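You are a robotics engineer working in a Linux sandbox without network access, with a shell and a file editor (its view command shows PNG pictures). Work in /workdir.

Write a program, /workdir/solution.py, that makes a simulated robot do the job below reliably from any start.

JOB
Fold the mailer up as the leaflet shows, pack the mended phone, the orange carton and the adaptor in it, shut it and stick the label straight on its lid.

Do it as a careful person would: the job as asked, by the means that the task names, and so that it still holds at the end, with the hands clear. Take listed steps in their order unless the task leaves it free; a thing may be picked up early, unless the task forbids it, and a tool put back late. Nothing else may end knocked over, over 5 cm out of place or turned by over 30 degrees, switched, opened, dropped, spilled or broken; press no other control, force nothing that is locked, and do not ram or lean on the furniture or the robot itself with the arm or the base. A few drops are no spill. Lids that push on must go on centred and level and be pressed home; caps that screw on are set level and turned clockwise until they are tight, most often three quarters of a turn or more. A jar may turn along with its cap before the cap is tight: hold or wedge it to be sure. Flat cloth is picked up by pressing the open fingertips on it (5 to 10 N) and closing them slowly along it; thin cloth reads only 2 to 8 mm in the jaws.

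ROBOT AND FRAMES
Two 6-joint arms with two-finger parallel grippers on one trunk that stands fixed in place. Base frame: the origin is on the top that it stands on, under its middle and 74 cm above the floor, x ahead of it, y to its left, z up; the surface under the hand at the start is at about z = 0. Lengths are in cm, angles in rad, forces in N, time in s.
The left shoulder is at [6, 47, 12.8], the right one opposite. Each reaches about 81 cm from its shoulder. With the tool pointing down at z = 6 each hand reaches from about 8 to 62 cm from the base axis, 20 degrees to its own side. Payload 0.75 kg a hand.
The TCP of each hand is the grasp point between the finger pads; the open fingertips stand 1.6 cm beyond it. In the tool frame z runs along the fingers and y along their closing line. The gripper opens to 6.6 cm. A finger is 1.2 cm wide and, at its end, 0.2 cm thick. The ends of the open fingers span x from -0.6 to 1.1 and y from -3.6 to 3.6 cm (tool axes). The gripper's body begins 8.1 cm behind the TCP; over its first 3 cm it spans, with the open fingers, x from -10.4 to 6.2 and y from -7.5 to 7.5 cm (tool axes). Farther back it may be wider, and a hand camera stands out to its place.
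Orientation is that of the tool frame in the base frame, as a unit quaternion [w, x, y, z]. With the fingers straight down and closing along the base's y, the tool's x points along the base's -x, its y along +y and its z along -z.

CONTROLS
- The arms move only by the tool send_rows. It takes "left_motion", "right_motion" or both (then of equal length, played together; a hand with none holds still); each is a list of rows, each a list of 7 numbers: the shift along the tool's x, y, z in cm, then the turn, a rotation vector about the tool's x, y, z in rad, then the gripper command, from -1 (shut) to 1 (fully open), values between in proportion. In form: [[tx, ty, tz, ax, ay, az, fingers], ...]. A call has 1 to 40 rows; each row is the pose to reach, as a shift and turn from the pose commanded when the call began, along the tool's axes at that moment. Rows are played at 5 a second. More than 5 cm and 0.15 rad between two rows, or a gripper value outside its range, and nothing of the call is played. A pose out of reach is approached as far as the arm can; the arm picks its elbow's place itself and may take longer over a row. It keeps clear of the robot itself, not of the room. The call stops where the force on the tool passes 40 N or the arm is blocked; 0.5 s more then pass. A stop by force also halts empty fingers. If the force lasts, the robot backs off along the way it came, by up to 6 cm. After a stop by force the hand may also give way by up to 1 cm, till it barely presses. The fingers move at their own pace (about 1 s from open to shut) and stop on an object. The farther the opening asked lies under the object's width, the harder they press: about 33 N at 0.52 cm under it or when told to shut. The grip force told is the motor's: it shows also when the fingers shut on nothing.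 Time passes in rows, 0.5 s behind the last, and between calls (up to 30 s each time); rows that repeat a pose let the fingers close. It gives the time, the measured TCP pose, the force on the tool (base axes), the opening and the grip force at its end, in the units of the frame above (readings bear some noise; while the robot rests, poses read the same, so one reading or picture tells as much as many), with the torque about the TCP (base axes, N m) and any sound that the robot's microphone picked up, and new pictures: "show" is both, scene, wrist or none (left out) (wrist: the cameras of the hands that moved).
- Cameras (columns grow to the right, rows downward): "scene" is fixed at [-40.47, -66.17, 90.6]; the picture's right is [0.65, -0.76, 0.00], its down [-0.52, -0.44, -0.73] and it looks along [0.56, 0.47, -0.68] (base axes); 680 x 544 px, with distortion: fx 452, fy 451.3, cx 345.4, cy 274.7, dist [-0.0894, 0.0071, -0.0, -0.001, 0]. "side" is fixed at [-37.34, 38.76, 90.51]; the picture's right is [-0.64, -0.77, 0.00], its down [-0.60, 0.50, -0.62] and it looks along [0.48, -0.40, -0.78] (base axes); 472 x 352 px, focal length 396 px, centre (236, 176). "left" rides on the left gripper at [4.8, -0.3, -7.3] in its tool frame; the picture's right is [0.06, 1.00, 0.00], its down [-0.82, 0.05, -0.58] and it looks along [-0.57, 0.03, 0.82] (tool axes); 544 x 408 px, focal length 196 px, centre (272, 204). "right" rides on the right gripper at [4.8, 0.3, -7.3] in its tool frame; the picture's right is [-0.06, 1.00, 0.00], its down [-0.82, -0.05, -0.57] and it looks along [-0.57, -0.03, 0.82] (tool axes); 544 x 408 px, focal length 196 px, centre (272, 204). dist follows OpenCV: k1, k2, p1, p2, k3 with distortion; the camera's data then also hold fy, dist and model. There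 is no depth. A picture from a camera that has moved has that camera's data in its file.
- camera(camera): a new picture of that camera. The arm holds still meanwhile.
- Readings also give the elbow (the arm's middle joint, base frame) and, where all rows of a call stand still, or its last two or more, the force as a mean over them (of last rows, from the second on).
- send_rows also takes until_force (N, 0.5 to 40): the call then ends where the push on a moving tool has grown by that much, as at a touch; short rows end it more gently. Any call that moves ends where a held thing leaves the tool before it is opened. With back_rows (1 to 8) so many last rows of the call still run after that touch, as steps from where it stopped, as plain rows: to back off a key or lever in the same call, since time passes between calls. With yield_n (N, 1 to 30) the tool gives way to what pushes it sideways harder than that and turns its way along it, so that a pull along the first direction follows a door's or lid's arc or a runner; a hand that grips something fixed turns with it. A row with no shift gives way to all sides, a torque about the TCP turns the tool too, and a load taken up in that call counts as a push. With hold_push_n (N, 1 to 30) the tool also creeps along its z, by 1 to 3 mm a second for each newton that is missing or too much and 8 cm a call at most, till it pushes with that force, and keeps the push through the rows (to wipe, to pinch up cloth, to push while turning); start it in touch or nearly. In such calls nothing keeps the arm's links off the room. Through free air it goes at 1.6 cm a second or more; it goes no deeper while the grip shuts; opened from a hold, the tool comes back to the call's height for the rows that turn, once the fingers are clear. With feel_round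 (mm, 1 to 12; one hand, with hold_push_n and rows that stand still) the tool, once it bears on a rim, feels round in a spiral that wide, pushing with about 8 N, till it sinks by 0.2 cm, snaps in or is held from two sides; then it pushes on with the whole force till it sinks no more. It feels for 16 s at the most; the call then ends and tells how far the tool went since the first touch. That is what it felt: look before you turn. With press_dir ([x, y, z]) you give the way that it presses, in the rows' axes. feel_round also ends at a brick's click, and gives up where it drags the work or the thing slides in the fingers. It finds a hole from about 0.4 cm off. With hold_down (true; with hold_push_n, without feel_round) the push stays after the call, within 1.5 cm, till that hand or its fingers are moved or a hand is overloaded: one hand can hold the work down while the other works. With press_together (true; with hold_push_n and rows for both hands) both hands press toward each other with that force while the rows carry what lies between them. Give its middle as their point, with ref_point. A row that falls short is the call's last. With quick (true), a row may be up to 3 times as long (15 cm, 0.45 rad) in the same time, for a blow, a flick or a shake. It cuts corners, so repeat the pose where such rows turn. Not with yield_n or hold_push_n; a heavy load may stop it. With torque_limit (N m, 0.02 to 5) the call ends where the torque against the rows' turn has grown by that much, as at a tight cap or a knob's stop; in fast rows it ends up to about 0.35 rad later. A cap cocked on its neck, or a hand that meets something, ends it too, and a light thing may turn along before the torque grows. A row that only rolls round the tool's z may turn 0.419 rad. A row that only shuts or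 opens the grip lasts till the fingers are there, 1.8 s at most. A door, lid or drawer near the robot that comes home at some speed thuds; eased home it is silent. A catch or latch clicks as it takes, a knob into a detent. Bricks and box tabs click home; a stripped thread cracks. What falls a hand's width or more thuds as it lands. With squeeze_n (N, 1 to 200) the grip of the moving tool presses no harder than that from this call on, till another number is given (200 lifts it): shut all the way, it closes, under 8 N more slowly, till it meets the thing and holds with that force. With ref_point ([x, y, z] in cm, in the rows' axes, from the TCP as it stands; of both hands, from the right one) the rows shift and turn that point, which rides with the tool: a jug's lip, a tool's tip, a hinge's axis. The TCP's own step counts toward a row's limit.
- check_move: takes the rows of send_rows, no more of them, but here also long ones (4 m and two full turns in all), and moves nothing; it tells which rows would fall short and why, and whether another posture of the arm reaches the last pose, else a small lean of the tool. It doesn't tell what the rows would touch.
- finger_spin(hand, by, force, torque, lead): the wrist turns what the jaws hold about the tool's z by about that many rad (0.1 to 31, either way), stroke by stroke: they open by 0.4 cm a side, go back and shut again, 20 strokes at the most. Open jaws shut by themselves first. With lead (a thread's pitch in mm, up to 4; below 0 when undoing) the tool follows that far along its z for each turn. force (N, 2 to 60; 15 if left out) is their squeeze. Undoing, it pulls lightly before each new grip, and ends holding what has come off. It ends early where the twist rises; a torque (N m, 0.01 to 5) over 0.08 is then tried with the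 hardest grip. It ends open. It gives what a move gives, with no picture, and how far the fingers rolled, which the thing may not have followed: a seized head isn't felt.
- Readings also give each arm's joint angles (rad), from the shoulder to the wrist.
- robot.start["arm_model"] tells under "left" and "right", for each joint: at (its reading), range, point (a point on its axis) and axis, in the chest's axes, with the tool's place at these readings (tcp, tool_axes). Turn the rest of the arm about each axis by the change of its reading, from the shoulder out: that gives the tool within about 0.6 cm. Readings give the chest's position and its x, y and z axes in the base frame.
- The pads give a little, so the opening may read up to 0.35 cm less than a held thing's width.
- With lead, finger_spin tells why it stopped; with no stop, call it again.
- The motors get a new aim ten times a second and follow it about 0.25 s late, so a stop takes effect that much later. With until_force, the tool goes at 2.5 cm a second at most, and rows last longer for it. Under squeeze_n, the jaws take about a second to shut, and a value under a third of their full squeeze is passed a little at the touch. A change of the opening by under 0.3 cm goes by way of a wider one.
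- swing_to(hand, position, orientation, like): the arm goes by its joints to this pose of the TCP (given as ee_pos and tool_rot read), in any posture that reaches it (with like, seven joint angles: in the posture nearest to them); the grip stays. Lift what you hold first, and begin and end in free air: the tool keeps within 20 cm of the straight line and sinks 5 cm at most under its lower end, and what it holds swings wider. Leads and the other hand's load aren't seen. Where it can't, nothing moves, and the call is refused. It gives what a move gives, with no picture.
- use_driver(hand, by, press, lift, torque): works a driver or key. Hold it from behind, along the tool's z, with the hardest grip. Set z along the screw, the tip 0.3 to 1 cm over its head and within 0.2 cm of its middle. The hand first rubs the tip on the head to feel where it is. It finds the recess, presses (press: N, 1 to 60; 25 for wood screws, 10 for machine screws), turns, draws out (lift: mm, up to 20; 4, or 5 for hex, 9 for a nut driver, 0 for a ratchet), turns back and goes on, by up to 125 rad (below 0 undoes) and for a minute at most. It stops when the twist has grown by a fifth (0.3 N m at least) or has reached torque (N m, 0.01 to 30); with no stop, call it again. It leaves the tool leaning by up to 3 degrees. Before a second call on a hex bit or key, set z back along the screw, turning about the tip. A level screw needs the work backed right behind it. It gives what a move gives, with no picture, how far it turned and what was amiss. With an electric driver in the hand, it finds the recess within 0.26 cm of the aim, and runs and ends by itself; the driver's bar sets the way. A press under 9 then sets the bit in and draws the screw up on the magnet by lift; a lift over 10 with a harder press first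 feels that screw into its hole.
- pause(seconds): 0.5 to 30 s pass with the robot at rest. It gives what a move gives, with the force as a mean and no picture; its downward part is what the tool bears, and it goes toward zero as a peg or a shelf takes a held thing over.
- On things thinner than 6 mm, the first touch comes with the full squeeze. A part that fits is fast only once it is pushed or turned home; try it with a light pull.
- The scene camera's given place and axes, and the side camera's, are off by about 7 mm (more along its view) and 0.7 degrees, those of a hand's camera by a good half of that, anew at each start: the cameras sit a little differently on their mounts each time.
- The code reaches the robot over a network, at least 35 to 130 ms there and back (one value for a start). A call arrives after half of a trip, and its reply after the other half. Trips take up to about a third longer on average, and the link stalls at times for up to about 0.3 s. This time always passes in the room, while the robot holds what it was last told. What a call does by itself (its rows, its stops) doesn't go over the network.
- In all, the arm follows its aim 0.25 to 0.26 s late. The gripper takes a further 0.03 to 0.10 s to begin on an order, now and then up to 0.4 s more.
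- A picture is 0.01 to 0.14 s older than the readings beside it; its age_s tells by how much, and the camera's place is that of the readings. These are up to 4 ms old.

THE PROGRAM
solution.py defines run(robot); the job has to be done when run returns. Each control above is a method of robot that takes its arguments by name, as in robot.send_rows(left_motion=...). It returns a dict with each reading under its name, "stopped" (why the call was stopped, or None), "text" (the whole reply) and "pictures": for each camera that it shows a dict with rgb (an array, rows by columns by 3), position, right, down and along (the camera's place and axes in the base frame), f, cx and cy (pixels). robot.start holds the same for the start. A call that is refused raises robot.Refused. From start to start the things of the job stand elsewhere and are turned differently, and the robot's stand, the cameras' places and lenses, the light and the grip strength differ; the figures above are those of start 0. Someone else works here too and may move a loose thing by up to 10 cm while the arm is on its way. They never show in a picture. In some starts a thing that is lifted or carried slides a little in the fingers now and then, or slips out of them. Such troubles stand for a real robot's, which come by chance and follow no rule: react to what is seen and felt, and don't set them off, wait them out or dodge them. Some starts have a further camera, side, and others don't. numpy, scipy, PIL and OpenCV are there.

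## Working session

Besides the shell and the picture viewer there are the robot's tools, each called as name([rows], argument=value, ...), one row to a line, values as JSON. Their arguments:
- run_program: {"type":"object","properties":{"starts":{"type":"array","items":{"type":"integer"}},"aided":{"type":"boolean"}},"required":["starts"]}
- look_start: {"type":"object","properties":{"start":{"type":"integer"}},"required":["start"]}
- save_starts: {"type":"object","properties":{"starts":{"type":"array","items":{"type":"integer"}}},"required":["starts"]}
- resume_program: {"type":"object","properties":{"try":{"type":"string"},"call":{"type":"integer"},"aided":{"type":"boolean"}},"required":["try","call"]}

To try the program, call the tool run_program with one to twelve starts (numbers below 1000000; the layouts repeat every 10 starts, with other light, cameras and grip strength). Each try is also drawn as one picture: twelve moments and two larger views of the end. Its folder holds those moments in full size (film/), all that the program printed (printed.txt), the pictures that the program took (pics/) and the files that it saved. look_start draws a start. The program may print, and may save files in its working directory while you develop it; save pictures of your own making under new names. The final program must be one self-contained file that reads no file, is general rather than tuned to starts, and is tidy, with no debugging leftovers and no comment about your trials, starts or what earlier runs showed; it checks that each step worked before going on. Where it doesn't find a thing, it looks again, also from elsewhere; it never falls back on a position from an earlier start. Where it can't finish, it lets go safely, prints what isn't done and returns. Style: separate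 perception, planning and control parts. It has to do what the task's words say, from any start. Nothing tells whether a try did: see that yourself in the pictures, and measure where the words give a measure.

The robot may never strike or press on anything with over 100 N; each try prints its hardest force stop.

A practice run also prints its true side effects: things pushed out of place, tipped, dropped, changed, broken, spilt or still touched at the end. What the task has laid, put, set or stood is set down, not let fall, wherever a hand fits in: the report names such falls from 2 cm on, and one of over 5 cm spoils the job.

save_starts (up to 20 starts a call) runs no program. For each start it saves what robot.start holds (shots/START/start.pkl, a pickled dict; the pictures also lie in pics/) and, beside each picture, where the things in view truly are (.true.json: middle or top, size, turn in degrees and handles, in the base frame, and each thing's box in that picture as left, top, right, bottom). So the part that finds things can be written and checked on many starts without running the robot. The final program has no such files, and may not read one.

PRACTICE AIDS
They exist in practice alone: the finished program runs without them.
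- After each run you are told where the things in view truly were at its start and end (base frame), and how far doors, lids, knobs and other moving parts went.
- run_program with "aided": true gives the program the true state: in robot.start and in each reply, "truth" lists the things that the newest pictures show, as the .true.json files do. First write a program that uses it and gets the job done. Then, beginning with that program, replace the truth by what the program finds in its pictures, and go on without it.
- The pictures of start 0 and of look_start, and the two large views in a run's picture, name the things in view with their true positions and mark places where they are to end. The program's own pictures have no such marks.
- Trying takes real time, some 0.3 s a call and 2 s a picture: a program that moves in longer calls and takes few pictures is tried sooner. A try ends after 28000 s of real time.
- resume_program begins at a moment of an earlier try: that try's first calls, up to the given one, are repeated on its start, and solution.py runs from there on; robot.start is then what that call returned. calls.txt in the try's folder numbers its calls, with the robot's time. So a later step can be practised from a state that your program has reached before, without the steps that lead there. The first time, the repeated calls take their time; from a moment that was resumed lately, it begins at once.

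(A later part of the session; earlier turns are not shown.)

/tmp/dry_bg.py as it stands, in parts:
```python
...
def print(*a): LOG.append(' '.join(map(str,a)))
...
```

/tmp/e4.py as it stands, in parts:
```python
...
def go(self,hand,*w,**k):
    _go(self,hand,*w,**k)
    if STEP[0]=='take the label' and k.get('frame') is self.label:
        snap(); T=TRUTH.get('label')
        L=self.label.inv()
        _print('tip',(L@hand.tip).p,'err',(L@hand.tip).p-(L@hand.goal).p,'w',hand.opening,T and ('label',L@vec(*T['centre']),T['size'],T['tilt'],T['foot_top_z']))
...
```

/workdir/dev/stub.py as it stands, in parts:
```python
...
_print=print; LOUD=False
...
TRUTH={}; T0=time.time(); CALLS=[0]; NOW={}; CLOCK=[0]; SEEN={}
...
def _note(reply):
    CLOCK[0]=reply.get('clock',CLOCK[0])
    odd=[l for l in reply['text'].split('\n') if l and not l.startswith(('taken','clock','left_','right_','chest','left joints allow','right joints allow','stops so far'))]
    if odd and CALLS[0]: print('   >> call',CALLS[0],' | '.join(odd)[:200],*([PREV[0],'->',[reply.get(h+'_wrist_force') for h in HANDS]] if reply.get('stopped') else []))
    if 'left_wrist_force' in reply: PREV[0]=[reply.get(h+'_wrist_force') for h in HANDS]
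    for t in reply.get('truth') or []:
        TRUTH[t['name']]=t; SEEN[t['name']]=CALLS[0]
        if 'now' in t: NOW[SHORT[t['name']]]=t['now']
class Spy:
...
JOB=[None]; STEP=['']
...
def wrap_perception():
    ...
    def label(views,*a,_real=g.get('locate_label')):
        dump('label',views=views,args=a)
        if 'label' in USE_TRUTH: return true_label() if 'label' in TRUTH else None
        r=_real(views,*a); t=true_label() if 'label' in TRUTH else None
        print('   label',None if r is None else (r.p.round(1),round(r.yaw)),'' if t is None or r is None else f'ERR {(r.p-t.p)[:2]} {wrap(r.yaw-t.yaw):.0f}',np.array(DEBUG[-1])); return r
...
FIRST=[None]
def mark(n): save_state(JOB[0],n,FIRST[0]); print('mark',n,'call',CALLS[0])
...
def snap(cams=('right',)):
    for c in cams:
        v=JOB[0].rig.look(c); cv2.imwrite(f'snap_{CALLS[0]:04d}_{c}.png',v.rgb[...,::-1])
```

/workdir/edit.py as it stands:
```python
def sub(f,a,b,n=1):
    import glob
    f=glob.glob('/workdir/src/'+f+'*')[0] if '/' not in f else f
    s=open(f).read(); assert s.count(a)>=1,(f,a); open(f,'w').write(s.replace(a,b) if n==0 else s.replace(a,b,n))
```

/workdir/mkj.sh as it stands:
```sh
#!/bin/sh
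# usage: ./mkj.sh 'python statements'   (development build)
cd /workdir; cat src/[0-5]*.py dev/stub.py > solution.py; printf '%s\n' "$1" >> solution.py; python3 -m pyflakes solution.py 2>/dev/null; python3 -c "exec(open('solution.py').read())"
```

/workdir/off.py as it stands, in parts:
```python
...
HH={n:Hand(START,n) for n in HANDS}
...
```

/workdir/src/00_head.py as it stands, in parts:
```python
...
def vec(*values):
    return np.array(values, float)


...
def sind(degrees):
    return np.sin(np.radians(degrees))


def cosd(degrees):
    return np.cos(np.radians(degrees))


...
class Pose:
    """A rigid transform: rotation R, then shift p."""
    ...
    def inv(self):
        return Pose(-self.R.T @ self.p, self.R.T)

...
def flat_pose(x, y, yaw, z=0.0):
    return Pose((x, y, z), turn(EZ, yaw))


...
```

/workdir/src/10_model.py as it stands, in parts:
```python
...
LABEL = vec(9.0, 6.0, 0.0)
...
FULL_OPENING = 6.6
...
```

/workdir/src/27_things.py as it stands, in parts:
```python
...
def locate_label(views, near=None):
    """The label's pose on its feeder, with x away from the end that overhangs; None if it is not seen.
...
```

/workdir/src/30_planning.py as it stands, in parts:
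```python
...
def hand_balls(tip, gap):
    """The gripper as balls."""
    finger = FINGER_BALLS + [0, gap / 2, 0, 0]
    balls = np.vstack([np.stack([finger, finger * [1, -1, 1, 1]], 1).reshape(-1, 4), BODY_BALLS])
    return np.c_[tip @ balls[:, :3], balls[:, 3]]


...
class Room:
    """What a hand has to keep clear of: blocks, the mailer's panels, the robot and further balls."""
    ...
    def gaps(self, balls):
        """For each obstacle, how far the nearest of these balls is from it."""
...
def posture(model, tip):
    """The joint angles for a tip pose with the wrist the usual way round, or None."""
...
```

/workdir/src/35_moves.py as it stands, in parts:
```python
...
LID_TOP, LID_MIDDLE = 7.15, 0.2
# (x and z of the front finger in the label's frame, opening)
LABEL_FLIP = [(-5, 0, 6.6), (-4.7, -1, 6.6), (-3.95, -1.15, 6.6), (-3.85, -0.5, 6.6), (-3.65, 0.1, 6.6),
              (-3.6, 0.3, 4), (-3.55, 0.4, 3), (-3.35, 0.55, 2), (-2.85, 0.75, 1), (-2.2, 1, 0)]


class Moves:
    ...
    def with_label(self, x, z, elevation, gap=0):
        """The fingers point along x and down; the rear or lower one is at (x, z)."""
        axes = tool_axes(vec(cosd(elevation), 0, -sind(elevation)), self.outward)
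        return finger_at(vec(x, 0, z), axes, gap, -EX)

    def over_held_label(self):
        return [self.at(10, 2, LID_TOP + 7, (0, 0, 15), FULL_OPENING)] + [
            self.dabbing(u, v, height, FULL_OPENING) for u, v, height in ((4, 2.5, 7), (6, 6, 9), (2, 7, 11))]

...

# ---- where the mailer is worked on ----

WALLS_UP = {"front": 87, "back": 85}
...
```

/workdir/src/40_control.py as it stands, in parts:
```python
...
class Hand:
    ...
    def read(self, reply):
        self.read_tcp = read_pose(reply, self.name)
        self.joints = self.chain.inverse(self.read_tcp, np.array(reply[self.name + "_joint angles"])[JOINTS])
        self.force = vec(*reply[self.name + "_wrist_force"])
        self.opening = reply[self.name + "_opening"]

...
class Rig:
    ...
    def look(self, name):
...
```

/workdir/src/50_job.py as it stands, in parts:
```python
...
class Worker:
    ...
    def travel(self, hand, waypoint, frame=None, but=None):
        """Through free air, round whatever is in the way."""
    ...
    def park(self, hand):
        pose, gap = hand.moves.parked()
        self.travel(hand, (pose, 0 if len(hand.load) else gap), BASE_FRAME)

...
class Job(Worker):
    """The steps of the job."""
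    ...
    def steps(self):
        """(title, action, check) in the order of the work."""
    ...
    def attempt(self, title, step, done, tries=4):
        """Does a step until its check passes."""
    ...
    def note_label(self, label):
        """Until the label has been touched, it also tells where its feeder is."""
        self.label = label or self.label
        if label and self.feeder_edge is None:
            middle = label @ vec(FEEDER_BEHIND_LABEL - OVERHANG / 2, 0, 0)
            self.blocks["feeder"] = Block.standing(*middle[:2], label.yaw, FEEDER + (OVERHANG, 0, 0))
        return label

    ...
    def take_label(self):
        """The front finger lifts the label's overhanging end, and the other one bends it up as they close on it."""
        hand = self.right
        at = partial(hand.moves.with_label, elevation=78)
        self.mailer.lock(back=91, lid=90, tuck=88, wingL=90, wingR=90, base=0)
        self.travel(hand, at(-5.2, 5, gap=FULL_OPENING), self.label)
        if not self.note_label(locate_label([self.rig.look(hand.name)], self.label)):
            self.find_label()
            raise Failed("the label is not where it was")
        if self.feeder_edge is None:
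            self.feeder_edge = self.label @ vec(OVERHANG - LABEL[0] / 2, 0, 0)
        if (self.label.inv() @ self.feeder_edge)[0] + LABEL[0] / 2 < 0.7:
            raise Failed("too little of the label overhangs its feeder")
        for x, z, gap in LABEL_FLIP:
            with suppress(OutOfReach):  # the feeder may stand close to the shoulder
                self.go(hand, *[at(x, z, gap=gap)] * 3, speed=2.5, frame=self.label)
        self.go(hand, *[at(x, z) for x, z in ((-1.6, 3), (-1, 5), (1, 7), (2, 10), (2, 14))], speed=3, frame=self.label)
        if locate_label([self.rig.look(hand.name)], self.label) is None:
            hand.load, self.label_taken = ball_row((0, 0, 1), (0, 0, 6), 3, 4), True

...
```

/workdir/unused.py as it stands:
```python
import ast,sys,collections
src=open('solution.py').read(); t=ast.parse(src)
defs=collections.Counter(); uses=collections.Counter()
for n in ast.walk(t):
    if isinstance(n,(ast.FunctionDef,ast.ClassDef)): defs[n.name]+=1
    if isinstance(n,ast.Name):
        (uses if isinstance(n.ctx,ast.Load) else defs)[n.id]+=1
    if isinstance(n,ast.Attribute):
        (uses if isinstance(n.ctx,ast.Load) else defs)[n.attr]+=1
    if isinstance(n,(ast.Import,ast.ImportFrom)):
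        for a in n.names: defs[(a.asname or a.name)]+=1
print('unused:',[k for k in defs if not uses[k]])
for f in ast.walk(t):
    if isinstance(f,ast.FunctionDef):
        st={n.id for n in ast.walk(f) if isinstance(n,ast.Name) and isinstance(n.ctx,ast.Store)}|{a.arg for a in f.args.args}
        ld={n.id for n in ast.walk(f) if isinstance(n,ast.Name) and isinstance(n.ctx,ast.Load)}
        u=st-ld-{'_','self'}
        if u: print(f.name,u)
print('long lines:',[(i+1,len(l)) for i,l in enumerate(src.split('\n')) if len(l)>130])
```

```bash
cd /workdir; cat off.py | head -30; grep -n "TRUNK_BALLS =" -B3 -A8 src/30_planning.py; cat > /tmp/k.py <<'E'
exec(open('/workdir/off.py').read())
L=[(29.2,-42.6,-37),(26.1,-48.7,-8),(24,-46.6,12),(26.4,-45.7,21),(29.4,-33.5,0),(26.9,-36.3,-9),(27.7,-48.2,-34),(24.1,-40.2,8),(23.8,-50.4,13),(26.3,-40.2,27),(23.5,-47,0)]
h=HH['right']
for k,(x,y,yaw) in enumerate(L):
    F=flat_pose(x,y,yaw,7.5); row=''
    for el in (78,74,70,66,62,58,54):
        wp=h.moves.with_label(-5,-6.6*cosd(el)*0.8,el,6.6); q=posture(h.model,F@wp[0])
        row+=f' {el}:'+(f'{Room({}).gaps(hand_balls(F@wp[0],6.6))["robot"]:5.1f}' if q is not None else '  ---')
    print(k,row)
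E
python /tmp/k.py
```

```text
import glob,pickle,json,time
exec(''.join(open(f).read() for f in sorted(glob.glob('/workdir/src/[0-5]*.py'))))
DEBUG=[]
np.set_printoptions(precision=2, suppress=True, linewidth=200)
START=pickle.load(open('/workdir/shots/2/start.pkl','rb'))
HH={n:Hand(START,n) for n in HANDS}
INAMES={'mended phone':'phone','orange carton':'carton','adaptor':'adaptor'}
def truth_of(s):
    T={}
    for k in (s%10,s%10+10):
        for f in glob.glob(f'/workdir/shots/{k}/pics/*.true.json'):
            for t in json.load(open(f))['things']: T.setdefault(t['name'],t)
    return T
def layout(s):
    T=truth_of(s); m=T['mailer']; l=T['label']; F=flat_pose(*l['centre'][:2],l['yaw']+90)
    return flat_pose(*m['centre'][:2],m['yaw']+90),{v:Block.standing(*T[k]['centre'][:2],T[k]['yaw']+90,ITEMS[v]) for k,v in INAMES.items()},F
def gp(room,balls,n=3,but=('table',)):
    g=room.gaps(balls); return ' '.join(f'{k} {g[k]:.1f}' for k in sorted((k for k in g if k not in but),key=g.get)[:n])
45-                      np.c_[tip @ load[:, :3], load[:, 3]]])
46-
47-
48:TRUNK_BALLS = np.vstack([ball_row((0, 0, 1), (0, 0, 6), 4.9, 3), ball_row((-1, 0, 10), (-14, 0, 50), 2.8, 16)]
49-                        + [[(6, 47 * s, 4, 11), (6, 47 * s, 12, 9)] for s in (1, -1)])
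50-# The board behind the table, and the back corners, where the leaflet's stand and the tape are kept.
51-KEEP_OUT = {"board": Block.standing(69.5, 0, 0, (20, 200, 90)), "tape": Block.standing(55, 42, 0, (13, 30, 5)),
52-            "leaflet": Block(Pose((39, -50, 0), turn(EY, 30)) @ Pose((8, 0, 15)), (16, 51, 34))}
53-
54-
55-class Room:
56-    """What a hand has to keep clear of: blocks, the mailer's panels, the robot and further balls."""
0  78:  7.0 74:  6.6 70:  6.3 66:  6.0 62:  5.5 58:  5.0 54:  4.5
1  78:  0.5 74: -0.5 70: -1.4 66: -2.3 62: -3.1 58: -3.8 54: -4.4
2  78: -1.4 74: -2.3 70: -3.3 66: -4.1 62: -4.9 58: -5.6 54: -6.1
3  78:  1.1 74:  0.2 70: -0.6 66: -1.3 62: -2.0 58: -2.6 54: -3.0
4  78:  7.9 74:  7.2 70:  6.6 66:  6.0 62:  5.5 58:  5.1 54:  4.6
5  78:  5.3 74:  4.7 70:  4.2 66:  3.7 62:  3.3 58:  3.0 54:  2.8
6  78:  3.1 74:  2.5 70:  1.8 66:  1.3 62:  0.8 58:  0.4 54:  0.2
7  78: -0.3 74: -1.2 70: -2.1 66: -3.0 62: -3.8 58: -4.4 54: -4.9
8  78: -0.4 74: -1.2 70: -1.9 66: -2.5 62: -3.0 58:  --- 54:  ---
9  78:  1.6 74:  0.7 70: -0.2 66: -1.0 62: -1.8 58: -2.5 54: -3.0
10  78: -1.8 74: -2.8 70: -3.8 66: -4.7 62: -5.6 58: -6.4 54: -6.9
```

```bash
cd /workdir; cp -r src src_v5; python - <<'E'
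exec(open('/workdir/edit.py').read())
sub('35','''# (x and z of the front finger in the label's frame, opening)
LABEL_FLIP = [(-5, 0, 6.6), (-4.7, -1, 6.6), (-3.95, -1.15, 6.6), (-3.85, -0.5, 6.6), (-3.65, 0.1, 6.6),
              (-3.6, 0.3, 4), (-3.55, 0.4, 3), (-3.35, 0.55, 2), (-2.85, 0.75, 1), (-2.2, 1, 0)]
''','''# (x and z of the lower finger in the label's frame, opening)
LABEL_PINCH = [(-3.65, 0.1, 6.6), (-3.6, 0.3, 4), (-3.55, 0.4, 3), (-3.35, 0.55, 2), (-2.85, 0.75, 1), (-2.2, 1, 0)]
LABEL_PEEL = [(-1.6, 3), (-1, 5), (1, 7), (2, 10), (2, 14)]
''')
sub('35','''    def over_held_label(self):''','''    def under_label(self, elevation):
        """The lower finger goes down clear of the label's end, as deep as the upper one allows, and meets it rising."""
        depth, clear = min(FULL_OPENING * cosd(elevation) - 0.15, 2.2), -LABEL[0] / 2 - 0.55
        bottom = clear + depth * cosd(elevation) / sind(elevation)
        return [self.with_label(x, z, elevation, FULL_OPENING)
                for x, z in ((clear, 0), (bottom, -depth), (max(bottom + 0.2, -3.9), -0.5))]

    def over_held_label(self):''')
sub('35','''# ---- where the mailer is worked on ----
''','''def label_elevation(hand, label):
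    """How steeply the fingers have to point at the label. The flatter, the farther one gets under its end,
    but the feeder may stand close to the shoulder."""
    for elevation in range(58, 78, 2):
        tip = label @ hand.moves.under_label(elevation)[0][0]
        if posture(hand.model, tip) is not None and Room({}).gaps(hand_balls(tip, FULL_OPENING))["robot"] > -1.2:
            return elevation
    return 78


# ---- where the mailer is worked on ----
''')
sub('50','''        """The front finger lifts the label's overhanging end, and the other one bends it up as they close on it."""
        hand = self.right
        at = partial(hand.moves.with_label, elevation=78)
''','''        """The lower finger lifts the label's overhanging end, and the other one bends it up as they close on it."""
        hand, elevation = self.right, label_elevation(self.right, self.label)
        at = partial(hand.moves.with_label, elevation=elevation)
''')
sub('50','''        for x, z, gap in LABEL_FLIP:
            with suppress(OutOfReach):  # the feeder may stand close to the shoulder
                self.go(hand, *[at(x, z, gap=gap)] * 3, speed=2.5, frame=self.label)
        self.go(hand, *[at(x, z) for x, z in ((-1.6, 3), (-1, 5), (1, 7), (2, 10), (2, 14))], speed=3, frame=self.label)
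''','''        for waypoint in hand.moves.under_label(elevation) + [at(x, z, gap=gap) for x, z, gap in LABEL_PINCH]:
            with suppress(OutOfReach):
                self.go(hand, *[waypoint] * 3, speed=2.5, frame=self.label)
        self.go(hand, *[at(x, z) for x, z in LABEL_PEEL], speed=3, frame=self.label)
''')
E
cat > /tmp/e5.py <<'E'
LOUD=False
def run(robot):
    wrap_perception(); _note(robot.start); job=Job(Spy(robot)); JOB[0]=job; FIRST[0]=robot.start
    job.attempt(*job.steps()[0]); job.park(job.right); mark(1)
    hand=job.right; el=label_elevation(hand,job.label); at=partial(hand.moves.with_label,elevation=el); c0=vec(*TRUTH['label']['centre']); out=f'el {el} '
    def state():
        snap(); T=TRUTH['label']; return f"dx {(job.label.R.T@(vec(*T['centre'])-c0))[0]:.2f} z {T['foot_top_z']} | "
    for k in range(2):
        job.travel(hand, at(-5.2, 5, gap=FULL_OPENING), job.label); job.note_label(locate_label([job.rig.look('right')], job.label))
        for w in hand.moves.under_label(el)+[at(-3.65,.1,gap=6.6)]:
            with suppress(OutOfReach): job.go(hand,*[w]*3,speed=2.5,frame=job.label)
        out+='lift '+state()
        for x,z in((-4,-.6),(-5,-.6),(-5.4,0),(-5.2,4)):
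            with suppress(OutOfReach): job.go(hand,at(x,z,gap=6.6),speed=2.5,frame=job.label)
        out+='back '+state()
    job.take_label()
    T=TRUTH['label']; _print(out,'taken',job.label_taken,'in hand',job.right.tip.inv()@vec(*T['centre']))
E
./mkj.sh "$(cat /tmp/e5.py)"; python unused.py 2>&1 | tail -3
```

```text
run {'k'}
f {'t'}
long lines: [(2587, 184), (2592, 172), (2593, 170), (2618, 190), (2628, 207), (2636, 174), (2637, 157), (2639, 177), (2641, 150), (2644, 131), (2645, 167), (2655, 135), (2661, 186), (2662, 221), (2663, 232), (2670, 220), (2675, 187), (2681, 183), (2702, 195), (2710, 185), (2723, 195), (2734, 154), (2738, 132)]
```

run_program(starts=[400,302,401,403,408,409], aided=true)

```text
start 400: the program ran to its end; ended at 111 s after 76 calls; force stops 0; side effects: send label is still touched; picture: runs/138_start400/film.png
truly, at the start (base frame, cm): mailer middle [14.5, -9.0, 0.2], turned -95.0 degrees; mended phone middle [5.2, 25.9, 0.8], turned -93.0 degrees; mailer inside top [14.9, -9.0, 0.3], turned -95.0 degrees; orange carton middle [20.1, 32.6, 0.8], turned -87.0 degrees; adaptor middle [17.3, 22.6, 1.1], turned -102.0 degrees; label middle [29.2, -42.6, 7.5], turned -127.0 degrees; mailer lid middle [33.7, -10.6, 0.2], turned to -0.0 degrees (shut 90.0, open 0.0); mailer right lid wing middle [32.7, -22.4, 0.2], turned to 0.0 degrees (shut 90.0, open 0.0); mailer back wall middle [24.2, -9.8, 0.2], turned to -0.0 degrees (shut 90.0, open 0.0); mailer tuck flap middle [42.8, -11.3, 0.2], turned to -0.0 degrees (shut 90.0, open 0.0); mailer right back ear middle [23.0, -22.5, 0.2], turned to 0.0 degrees (shut 90.0, open 0.0); mailer left lid wing middle [34.7, 1.3, 0.2], turned to 0.0 degrees (shut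 90.0, open 0.0); mailer left back ear middle [25.1, 3.0, 0.2], turned to 0.0 degrees (shut 90.0, open 0.0); mailer right outer wall middle [13.3, -22.8, 0.2], turned to 0.0 degrees (shut 90.0, open 0.0); mailer left inner wall middle [16.3, 12.6, 0.2], turned to 0.0 degrees (shut 90.0, open 0.0); mailer right wall top middle [13.0, -26.7, 0.2], turned to 0.0 degrees (shut 90.0, open 0.0)
truly, at the end (base frame, cm): mailer middle [14.5, -9.0, 0.2], turned -95.0 degrees; mended phone middle [5.2, 25.9, 0.8], turned -93.0 degrees; mailer inside top [14.9, -9.0, 0.3], turned -95.0 degrees; orange carton middle [20.1, 32.6, 0.8], turned -87.0 degrees; adaptor middle [17.3, 22.6, 1.1], turned -102.0 degrees; label middle [32.1, -44.6, 19.2], turned -126.0 degrees; label feeder middle [32.2, -44.9, 3.8], turned -127.0 degrees; leaflet middle [52.4, -51.0, 13.3], turned -90.0 degrees; mailer left inner wall middle [16.3, 12.6, 0.2], turned to 0.0 degrees (shut 90.0, open 0.0); mailer right lid wing middle [32.7, -22.4, 0.2], turned to 0.0 degrees (shut 90.0, open 0.0); mailer left wall top middle [15.9, 8.8, 0.2], turned to 0.0 degrees (shut 90.0, open 0.0); mailer right inner wall middle [12.7, -30.5, 0.2], turned to 0.0 degrees (shut 90.0, open 0.0); mailer right back ear middle [23.0, -22.5, 0.2], turned to 0.0 degrees (shut 90.0, open 0.0); mailer right wall top middle [13.0, -26.7, 0.2], turned to 0.0 degrees (shut 90.0, open 0.0); mailer left outer wall middle [15.6, 4.9, 0.2], turned to 0.0 degrees (shut 90.0, open 0.0); mailer left back ear middle [25.1, 3.0, 0.2], turned to 0.0 degrees (shut 90.0, open 0.0)
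truly, parts that move: mailer lid turns from 90 (shut) to 0 (open) degrees: -0 at the start, -0 to -0 on the way, -0 at the end; mailer right lid wing turns from 90 (shut) to 0 (open) degrees: 0 at the start, 0 to 0 on the way, 0 at the end; mailer back wall turns from 90 (shut) to 0 (open) degrees: -0 at the start, -0 to -0 on the way, -0 at the end; mailer tuck flap turns from 90 (shut) to 0 (open) degrees: -0 at the start, -0 to -0 on the way, -0 at the end; mailer right back ear turns from 90 (shut) to 0 (open) degrees: 0 at the start, 0 to 0 on the way, 0 at the end; mailer left lid wing turns from 90 (shut) to 0 (open) degrees: 0 at the start, 0 to 0 on the way, 0 at the end; mailer left back ear turns from 90 (shut) to 0 (open) degrees: 0 at the start, 0 to 0 on the way, 0 at the end; mailer right outer wall turns from 90 (shut) to 0 (open) degrees: 0 at the start, 0 to 0 on the way, 0 at the end
mark 1 call 39
el 58 lift dx 0.14 z [7.5, 8.9] | back dx 0.00 z [7.4, 7.6] | lift dx 0.14 z [7.5, 8.9] | back dx 0.00 z [7.4, 7.6] |  taken True in hand [-0.58 -0.3   3.12]

start 302: the program ran to its end; ended at 104 s after 76 calls; force stops 0; side effects: send label is still touched; picture: runs/138_start302/film.png
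truly, at the start (base frame, cm): mailer middle [19.9, -4.8, 0.2], turned -102.0 degrees; mended phone middle [6.2, 21.9, 0.8], turned -108.0 degrees; mailer inside top [20.3, -4.9, 0.3], turned -102.0 degrees; orange carton middle [6.2, 33.3, 0.8], turned -110.0 degrees; adaptor middle [27.7, 23.9, 1.1], turned -108.0 degrees; label middle [24.0, -46.6, 7.5], turned -78.0 degrees; mailer back wall middle [29.4, -6.9, 0.2], turned to -0.0 degrees (shut 90.0, open 0.0); mailer right back ear middle [26.6, -19.3, 0.2], turned to 0.0 degrees (shut 90.0, open 0.0); mailer lid middle [38.7, -8.9, 0.2], turned to -0.0 degrees (shut 90.0, open 0.0); mailer left inner wall middle [24.6, 16.3, 0.2], turned to 0.0 degrees (shut 90.0, open 0.0); mailer right outer wall middle [17.0, -18.4, 0.2], turned to 0.0 degrees (shut 90.0, open 0.0); mailer right lid wing middle [36.2, -20.5, 0.2], turned to 0.0 degrees (shut 90.0, open 0.0); mailer left wall top middle [23.7, 12.5, 0.2], turned to 0.0 degrees (shut 90.0, open 0.0); mailer left back ear middle [32.0, 5.6, 0.2], turned to 0.0 degrees (shut 90.0, open 0.0); mailer right wall top middle [16.1, -22.2, 0.2], turned to 0.0 degrees (shut 90.0, open 0.0); mailer left outer wall middle [22.9, 8.7, 0.2], turned to 0.0 degrees (shut 90.0, open 0.0)
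truly, at the end (base frame, cm): mailer middle [19.9, -4.8, 0.2], turned -102.0 degrees; mended phone middle [6.2, 21.9, 0.8], turned -108.0 degrees; mailer inside top [20.3, -4.9, 0.3], turned -102.0 degrees; orange carton middle [6.2, 33.3, 0.8], turned -110.0 degrees; adaptor middle [27.7, 23.9, 1.1], turned -108.0 degrees; label middle [26.7, -46.2, 19.0], turned -78.0 degrees; label feeder middle [27.7, -45.8, 3.8], turned -78.0 degrees; mailer left inner wall middle [24.6, 16.3, 0.2], turned to 0.0 degrees (shut 90.0, open 0.0); leaflet middle [49.4, -51.1, 13.3], turned -83.0 degrees; mailer left wall top middle [23.7, 12.5, 0.2], turned to 0.0 degrees (shut 90.0, open 0.0); mailer left outer wall middle [22.9, 8.7, 0.2], turned to 0.0 degrees (shut 90.0, open 0.0); mailer left front ear middle [13.3, 9.7, 0.2], turned to -0.0 degrees (shut 90.0, open 0.0); mailer right inner wall middle [15.3, -25.9, 0.2], turned to 0.0 degrees (shut 90.0, open 0.0); mailer left back ear middle [32.0, 5.6, 0.2], turned to 0.0 degrees (shut 90.0, open 0.0); mailer right wall top middle [16.1, -22.2, 0.2], turned to 0.0 degrees (shut 90.0, open 0.0); mailer right back ear middle [26.6, -19.3, 0.2], turned to 0.0 degrees (shut 90.0, open 0.0)
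truly, parts that move: mailer back wall turns from 90 (shut) to 0 (open) degrees: -0 at the start, -0 to -0 on the way, -0 at the end; mailer right back ear turns from 90 (shut) to 0 (open) degrees: 0 at the start, 0 to 0 on the way, 0 at the end; mailer lid turns from 90 (shut) to 0 (open) degrees: -0 at the start, -0 to -0 on the way, -0 at the end; mailer left inner wall turns from 90 (shut) to 0 (open) degrees: 0 at the start, 0 to 0 on the way, 0 at the end; mailer right outer wall turns from 90 (shut) to 0 (open) degrees: 0 at the start, 0 to 0 on the way, 0 at the end; mailer right lid wing turns from 90 (shut) to 0 (open) degrees: 0 at the start, 0 to 0 on the way, 0 at the end; mailer left wall top turns from 90 (shut) to 0 (open) degrees: 0 at the start, 0 to 0 on the way, 0 at the end; mailer left back ear turns from 90 (shut) to 0 (open) degrees: 0 at the start, 0 to 0 on the way, 0 at the end
mark 1 call 39
el 78 lift dx 0.31 z [7.5, 9.4] | back dx 0.00 z [7.4, 7.6] | lift dx 0.22 z [7.5, 9.0] | back dx 0.00 z [7.5, 7.6] |  taken True in hand [0.43 0.08 2.62]

start 401: the program ran to its end; ended at 109 s after 76 calls; force stops 0; side effects: send label is still touched; picture: runs/138_start401/film.png
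truly, at the start (base frame, cm): mailer middle [22.3, -12.7, 0.2], turned -68.0 degrees; mended phone middle [5.1, 24.5, 0.8], turned -90.0 degrees; mailer inside top [22.7, -12.5, 0.3], turned -68.0 degrees; orange carton middle [21.1, 25.7, 0.8], turned -109.0 degrees; adaptor middle [26.9, 18.1, 1.1], turned -100.0 degrees; label middle [26.1, -48.7, 7.5], turned -98.0 degrees; mailer left lid wing middle [35.7, 5.6, 0.2], turned to 0.0 degrees (shut 90.0, open 0.0); mailer right back ear middle [35.9, -20.9, 0.2], turned to 0.0 degrees (shut 90.0, open 0.0); mailer right lid wing middle [44.6, -16.4, 0.2], turned to 0.0 degrees (shut 90.0, open 0.0); mailer left back ear middle [26.4, 2.8, 0.2], turned to 0.0 degrees (shut 90.0, open 0.0); mailer right wall top middle [29.0, -29.1, 0.2], turned to 0.0 degrees (shut 90.0, open 0.0); mailer right inner wall middle [30.4, -32.7, 0.2], turned to 0.0 degrees (shut 90.0, open 0.0); mailer right outer wall middle [27.5, -25.5, 0.2], turned to 0.0 degrees (shut 90.0, open 0.0); mailer lid middle [40.1, -5.4, 0.2], turned to -0.0 degrees (shut 90.0, open 0.0); mailer tuck flap middle [48.6, -2.0, 0.2], turned to -0.0 degrees (shut 90.0, open 0.0); mailer back wall middle [31.3, -9.0, 0.2], turned to -0.0 degrees (shut 90.0, open 0.0)
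truly, at the end (base frame, cm): mailer middle [22.3, -12.7, 0.2], turned -68.0 degrees; mended phone middle [5.1, 24.5, 0.8], turned -90.0 degrees; mailer inside top [22.7, -12.5, 0.3], turned -68.0 degrees; orange carton middle [21.1, 25.7, 0.8], turned -109.0 degrees; adaptor middle [26.9, 18.1, 1.1], turned -100.0 degrees; label middle [29.3, -49.1, 18.9], turned -98.0 degrees; label feeder middle [29.9, -49.2, 3.8], turned -98.0 degrees; leaflet middle [51.7, -51.3, 13.3], turned -86.0 degrees; mailer right inner wall middle [30.4, -32.7, 0.2], turned to 0.0 degrees (shut 90.0, open 0.0); mailer right wall top middle [29.0, -29.1, 0.2], turned to 0.0 degrees (shut 90.0, open 0.0); mailer left inner wall middle [14.2, 7.4, 0.2], turned to 0.0 degrees (shut 90.0, open 0.0); mailer right front ear middle [18.2, -28.1, 0.2], turned to -0.0 degrees (shut 90.0, open 0.0); mailer right outer wall middle [27.5, -25.5, 0.2], turned to 0.0 degrees (shut 90.0, open 0.0); mailer left wall top middle [15.6, 3.8, 0.2], turned to 0.0 degrees (shut 90.0, open 0.0); mailer left back ear middle [26.4, 2.8, 0.2], turned to 0.0 degrees (shut 90.0, open 0.0); mailer left lid wing middle [35.7, 5.6, 0.2], turned to 0.0 degrees (shut 90.0, open 0.0)
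truly, parts that move: mailer left lid wing turns from 90 (shut) to 0 (open) degrees: 0 at the start, 0 to 0 on the way, 0 at the end; mailer right back ear turns from 90 (shut) to 0 (open) degrees: 0 at the start, 0 to 0 on the way, 0 at the end; mailer right lid wing turns from 90 (shut) to 0 (open) degrees: 0 at the start, 0 to 0 on the way, 0 at the end; mailer left back ear turns from 90 (shut) to 0 (open) degrees: 0 at the start, 0 to 0 on the way, 0 at the end; mailer right wall top turns from 90 (shut) to 0 (open) degrees: 0 at the start, 0 to 0 on the way, 0 at the end; mailer right inner wall turns from 90 (shut) to 0 (open) degrees: 0 at the start, 0 to 0 on the way, 0 at the end; mailer right outer wall turns from 90 (shut) to 0 (open) degrees: 0 at the start, 0 to 0 on the way, 0 at the end; mailer lid turns from 90 (shut) to 0 (open) degrees: -0 at the start, -0 to -0 on the way, -0 at the end
mark 1 call 39
el 68 lift dx 0.20 z [7.5, 9.0] | back dx 0.00 z [7.4, 7.6] | lift dx 0.20 z [7.5, 9.1] | back dx 0.00 z [7.4, 7.6] |  taken True in hand [0.24 0.02 2.88]

start 403: the program ran to its end; ended at 113 s after 76 calls; force stops 0; side effects: send label is still touched; picture: runs/138_start403/film.png
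truly, at the start (base frame, cm): mailer middle [16.6, -5.7, 0.2], turned -101.0 degrees; mended phone middle [4.4, 19.4, 0.8], turned -62.0 degrees; mailer inside top [17.0, -5.8, 0.3], turned -101.0 degrees; orange carton middle [26.3, 31.7, 0.8], turned -95.0 degrees; adaptor middle [20.0, 24.0, 1.1], turned -110.0 degrees; label middle [26.4, -45.7, 7.5], turned -69.0 degrees; mailer lid middle [35.5, -9.5, 0.2], turned to -0.0 degrees (shut 90.0, open 0.0); mailer back wall middle [26.2, -7.6, 0.2], turned to -0.0 degrees (shut 90.0, open 0.0); mailer left lid wing middle [37.9, 2.1, 0.2], turned to 0.0 degrees (shut 90.0, open 0.0); mailer tuck flap middle [44.5, -11.3, 0.2], turned to -0.0 degrees (shut 90.0, open 0.0); mailer left back ear middle [28.5, 4.9, 0.2], turned to 0.0 degrees (shut 90.0, open 0.0); mailer right lid wing middle [33.2, -21.1, 0.2], turned to 0.0 degrees (shut 90.0, open 0.0); mailer left inner wall middle [20.9, 15.5, 0.2], turned to 0.0 degrees (shut 90.0, open 0.0); mailer right back ear middle [23.5, -20.1, 0.2], turned to 0.0 degrees (shut 90.0, open 0.0); mailer left wall top middle [20.2, 11.7, 0.2], turned to 0.0 degrees (shut 90.0, open 0.0); mailer left outer wall middle [19.4, 7.9, 0.2], turned to 0.0 degrees (shut 90.0, open 0.0)
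truly, at the end (base frame, cm): mailer middle [16.6, -5.7, 0.2], turned -101.0 degrees; mended phone middle [4.4, 19.4, 0.8], turned -62.0 degrees; mailer inside top [17.0, -5.8, 0.3], turned -101.0 degrees; orange carton middle [26.3, 31.7, 0.8], turned -95.0 degrees; adaptor middle [20.0, 24.0, 1.1], turned -110.0 degrees; label middle [29.2, -44.6, 19.0], turned -69.0 degrees; label feeder middle [30.0, -44.4, 3.8], turned -69.0 degrees; mailer left inner wall middle [20.9, 15.5, 0.2], turned to 0.0 degrees (shut 90.0, open 0.0); leaflet middle [51.8, -48.1, 13.3], turned -92.0 degrees; mailer left wall top middle [20.2, 11.7, 0.2], turned to 0.0 degrees (shut 90.0, open 0.0); mailer left outer wall middle [19.4, 7.9, 0.2], turned to 0.0 degrees (shut 90.0, open 0.0); mailer right inner wall middle [12.4, -26.9, 0.2], turned to 0.0 degrees (shut 90.0, open 0.0); mailer left front ear middle [9.8, 8.7, 0.2], turned to -0.0 degrees (shut 90.0, open 0.0); mailer left back ear middle [28.5, 4.9, 0.2], turned to 0.0 degrees (shut 90.0, open 0.0); mailer right lid wing middle [33.2, -21.1, 0.2], turned to 0.0 degrees (shut 90.0, open 0.0); mailer right back ear middle [23.5, -20.1, 0.2], turned to 0.0 degrees (shut 90.0, open 0.0)
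truly, parts that move: mailer lid turns from 90 (shut) to 0 (open) degrees: -0 at the start, -0 to -0 on the way, -0 at the end; mailer back wall turns from 90 (shut) to 0 (open) degrees: -0 at the start, -0 to -0 on the way, -0 at the end; mailer left lid wing turns from 90 (shut) to 0 (open) degrees: 0 at the start, 0 to 0 on the way, 0 at the end; mailer tuck flap turns from 90 (shut) to 0 (open) degrees: -0 at the start, -0 to -0 on the way, -0 at the end; mailer left back ear turns from 90 (shut) to 0 (open) degrees: 0 at the start, 0 to 0 on the way, 0 at the end; mailer right lid wing turns from 90 (shut) to 0 (open) degrees: 0 at the start, 0 to 0 on the way, 0 at the end; mailer left inner wall turns from 90 (shut) to 0 (open) degrees: 0 at the start, 0 to 0 on the way, 0 at the end; mailer right back ear turns from 90 (shut) to 0 (open) degrees: 0 at the start, 0 to 0 on the way, 0 at the end
mark 1 call 39
el 62 lift dx 0.19 z [7.5, 8.9] | back dx 0.00 z [7.4, 7.6] | lift dx 0.09 z [7.5, 8.8] | back dx 0.00 z [7.4, 7.6] |  taken True in hand [0.   0.02 2.73]

start 408: the program ran to its end; ended at 106 s after 82 calls; force stops 0; side effects: send label is still touched; picture: runs/138_start408/film.png
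truly, at the start (base frame, cm): mailer middle [17.7, -13.5, 0.2], turned -56.0 degrees; mended phone middle [4.7, 22.7, 0.8], turned -65.0 degrees; mailer inside top [18.0, -13.2, 0.3], turned -56.0 degrees; orange carton middle [19.8, 30.6, 0.8], turned -80.0 degrees; adaptor middle [25.9, 20.4, 1.1], turned -87.0 degrees; label middle [23.8, -50.4, 7.5], turned -77.0 degrees; mailer right back ear middle [32.8, -18.7, 0.2], turned to 0.0 degrees (shut 90.0, open 0.0); mailer right lid wing middle [40.3, -12.5, 0.2], turned to 0.0 degrees (shut 90.0, open 0.0); mailer right wall top middle [27.7, -28.2, 0.2], turned to 0.0 degrees (shut 90.0, open 0.0); mailer right outer wall middle [25.5, -25.0, 0.2], turned to 0.0 degrees (shut 90.0, open 0.0); mailer right inner wall middle [29.8, -31.4, 0.2], turned to 0.0 degrees (shut 90.0, open 0.0); mailer left lid wing middle [27.0, 7.2, 0.2], turned to 0.0 degrees (shut 90.0, open 0.0); mailer back wall middle [25.7, -8.0, 0.2], turned to -0.0 degrees (shut 90.0, open 0.0); mailer tuck flap middle [41.2, 2.5, 0.2], turned to -0.0 degrees (shut 90.0, open 0.0); mailer lid middle [33.6, -2.7, 0.2], turned to -0.0 degrees (shut 90.0, open 0.0); mailer right front ear middle [16.9, -29.4, 0.2], turned to -0.0 degrees (shut 90.0, open 0.0)
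truly, at the end (base frame, cm): mailer middle [17.7, -13.5, 0.2], turned -56.0 degrees; mended phone middle [4.7, 22.7, 0.8], turned -65.0 degrees; mailer inside top [18.0, -13.2, 0.3], turned -56.0 degrees; orange carton middle [19.8, 30.6, 0.8], turned -80.0 degrees; adaptor middle [25.9, 20.4, 1.1], turned -87.0 degrees; label middle [26.7, -49.7, 18.9], turned -77.0 degrees; label feeder middle [27.5, -49.5, 3.8], turned -77.0 degrees; leaflet middle [48.8, -48.6, 13.3], turned -83.0 degrees; mailer right inner wall middle [29.8, -31.4, 0.2], turned to 0.0 degrees (shut 90.0, open 0.0); mailer left lid wing middle [27.0, 7.2, 0.2], turned to 0.0 degrees (shut 90.0, open 0.0); mailer right wall top middle [27.7, -28.2, 0.2], turned to 0.0 degrees (shut 90.0, open 0.0); mailer right front ear middle [16.9, -29.4, 0.2], turned to -0.0 degrees (shut 90.0, open 0.0); mailer right outer wall middle [25.5, -25.0, 0.2], turned to 0.0 degrees (shut 90.0, open 0.0); mailer left back ear middle [18.4, 2.5, 0.2], turned to 0.0 degrees (shut 90.0, open 0.0); mailer left inner wall middle [5.6, 4.4, 0.2], turned to 0.0 degrees (shut 90.0, open 0.0); mailer left wall top middle [7.7, 1.3, 0.2], turned to 0.0 degrees (shut 90.0, open 0.0)
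truly, parts that move: mailer right back ear turns from 90 (shut) to 0 (open) degrees: 0 at the start, 0 to 0 on the way, 0 at the end; mailer right lid wing turns from 90 (shut) to 0 (open) degrees: 0 at the start, 0 to 0 on the way, 0 at the end; mailer right wall top turns from 90 (shut) to 0 (open) degrees: 0 at the start, 0 to 0 on the way, 0 at the end; mailer right outer wall turns from 90 (shut) to 0 (open) degrees: 0 at the start, 0 to 0 on the way, 0 at the end; mailer right inner wall turns from 90 (shut) to 0 (open) degrees: 0 at the start, 0 to 0 on the way, 0 at the end; mailer left lid wing turns from 90 (shut) to 0 (open) degrees: 0 at the start, 0 to 0 on the way, 0 at the end; mailer back wall turns from 90 (shut) to 0 (open) degrees: -0 at the start, -0 to -0 on the way, -0 at the end; mailer tuck flap turns from 90 (shut) to 0 (open) degrees: -0 at the start, -0 to -0 on the way, -0 at the end
mark 1 call 39
el 70 lift dx 0.12 z [7.5, 9.4] | back dx 0.00 z [7.4, 7.6] | lift dx 0.12 z [7.5, 9.4] | back dx 0.00 z [7.4, 7.6] |  taken True in hand [0.25 0.29 2.81]

start 409: the program ran to its end; ended at 109 s after 76 calls; force stops 0; side effects: send label is still touched; picture: runs/138_start409/film.png
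truly, at the start (base frame, cm): mailer middle [24.7, -4.0, 0.2], turned -118.0 degrees; mended phone middle [6.5, 25.7, 0.8], turned -79.0 degrees; mailer inside top [25.0, -4.2, 0.3], turned -118.0 degrees; orange carton middle [30.3, 26.9, 0.8], turned -83.0 degrees; adaptor middle [19.7, 19.6, 1.1], turned -99.0 degrees; label middle [26.3, -40.2, 7.5], turned -63.0 degrees; mailer back wall middle [33.3, -8.5, 0.2], turned to -0.0 degrees (shut 90.0, open 0.0); mailer left inner wall middle [34.8, 15.1, 0.2], turned to 0.0 degrees (shut 90.0, open 0.0); mailer lid middle [41.7, -13.0, 0.2], turned to -0.0 degrees (shut 90.0, open 0.0); mailer left wall top middle [33.0, 11.8, 0.2], turned to 0.0 degrees (shut 90.0, open 0.0); mailer left outer wall middle [31.2, 8.3, 0.2], turned to 0.0 degrees (shut 90.0, open 0.0); mailer right back ear middle [27.2, -19.7, 0.2], turned to 0.0 degrees (shut 90.0, open 0.0); mailer left back ear middle [39.1, 2.8, 0.2], turned to 0.0 degrees (shut 90.0, open 0.0); mailer right lid wing middle [36.2, -23.5, 0.2], turned to 0.0 degrees (shut 90.0, open 0.0); mailer left lid wing middle [47.3, -2.5, 0.2], turned to 0.0 degrees (shut 90.0, open 0.0); mailer left front ear middle [22.2, 11.8, 0.2], turned to -0.0 degrees (shut 90.0, open 0.0)
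truly, at the end (base frame, cm): mailer middle [24.7, -4.0, 0.2], turned -118.0 degrees; mended phone middle [6.5, 25.7, 0.8], turned -79.0 degrees; mailer inside top [25.0, -4.2, 0.3], turned -118.0 degrees; orange carton middle [30.3, 26.9, 0.8], turned -83.0 degrees; adaptor middle [19.7, 19.6, 1.1], turned -99.0 degrees; label middle [29.2, -38.6, 18.8], turned -63.0 degrees; label feeder middle [29.7, -38.5, 3.8], turned -63.0 degrees; leaflet middle [49.6, -49.1, 13.3], turned -88.0 degrees; mailer left front ear middle [22.2, 11.8, 0.2], turned to -0.0 degrees (shut 90.0, open 0.0); mailer right lid wing middle [36.2, -23.5, 0.2], turned to 0.0 degrees (shut 90.0, open 0.0); mailer left inner wall middle [34.8, 15.1, 0.2], turned to 0.0 degrees (shut 90.0, open 0.0); mailer right back ear middle [27.2, -19.7, 0.2], turned to 0.0 degrees (shut 90.0, open 0.0); mailer left wall top middle [33.0, 11.8, 0.2], turned to 0.0 degrees (shut 90.0, open 0.0); mailer right inner wall middle [14.6, -23.1, 0.2], turned to 0.0 degrees (shut 90.0, open 0.0); mailer left outer wall middle [31.2, 8.3, 0.2], turned to 0.0 degrees (shut 90.0, open 0.0); mailer right wall top middle [16.4, -19.7, 0.2], turned to 0.0 degrees (shut 90.0, open 0.0)
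truly, parts that move: mailer back wall turns from 90 (shut) to 0 (open) degrees: -0 at the start, -0 to -0 on the way, -0 at the end; mailer left inner wall turns from 90 (shut) to 0 (open) degrees: 0 at the start, 0 to 0 on the way, 0 at the end; mailer lid turns from 90 (shut) to 0 (open) degrees: -0 at the start, -0 to -0 on the way, -0 at the end; mailer left wall top turns from 90 (shut) to 0 (open) degrees: 0 at the start, 0 to 0 on the way, 0 at the end; mailer left outer wall turns from 90 (shut) to 0 (open) degrees: 0 at the start, 0 to 0 on the way, 0 at the end; mailer right back ear turns from 90 (shut) to 0 (open) degrees: 0 at the start, 0 to 0 on the way, 0 at the end; mailer left back ear turns from 90 (shut) to 0 (open) degrees: 0 at the start, 0 to 0 on the way, 0 at the end; mailer right lid wing turns from 90 (shut) to 0 (open) degrees: 0 at the start, 0 to 0 on the way, 0 at the end
mark 1 call 39
el 64 lift dx 0.13 z [7.5, 8.9] | back dx 0.00 z [7.4, 7.6] | lift dx 0.13 z [7.5, 9.0] | back dx 0.00 z [7.4, 7.6] |  taken True in hand [ 0.07 -0.19  3.25]
```

```bash
cd /workdir; cat > /tmp/e5.py <<'E'
LOUD=False
OFFS=[(-0.45,0),(-0.3,0.35),(-0.3,-0.3),(0.3,-0.3),(0.3,0.35),(0.45,0)]
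def run(robot):
    wrap_perception(); _note(robot.start); job=Job(Spy(robot)); JOB[0]=job; FIRST[0]=robot.start
    job.attempt(*job.steps()[0]); job.park(job.right); mark(1)
    hand=job.right; el=label_elevation(hand,job.label); at=partial(hand.moves.with_label,elevation=el); c0=vec(*TRUTH['label']['centre']); out=f'el {el} '
    def state():
        snap(); T=TRUTH['label']; return f"{(job.label.R.T@(vec(*T['centre'])-c0))[0]:.2f} z{T['foot_top_z'][1]} "
    for dx,dz in OFFS:
        job.travel(hand, at(-5.2, 5, gap=FULL_OPENING), job.label); job.note_label(locate_label([job.rig.look('right')], job.label)); F=job.label@Pose((dx,0,dz))
        for w in hand.moves.under_label(el)+[at(-3.65,.1,gap=6.6)]:
            with suppress(OutOfReach): job.go(hand,*[w]*3,speed=2.5,frame=F)
        out+=f'| {dx,dz} '+state()
        for x,z in((-4,-.6),(-5,-.6),(-5.4,0),(-5.2,4)):
            with suppress(OutOfReach): job.go(hand,at(x,z,gap=6.6),speed=2.5,frame=F)
        out+='b '+state()
    dx,dz=OFFS[int(abs(robot.start['right_ee_pos'][0])*100)%6]; real=job.note_label
    job.note_label=lambda label: real(label and label@Pose((dx,0,dz)))
    job.take_label()
    T=TRUTH['label']; _print(out,'|',dx,dz,'taken',job.label_taken,'in hand',job.right.tip.inv()@vec(*T['centre']))
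E
./mkj.sh "$(cat /tmp/e5.py)"
```

```text
(no output)
```

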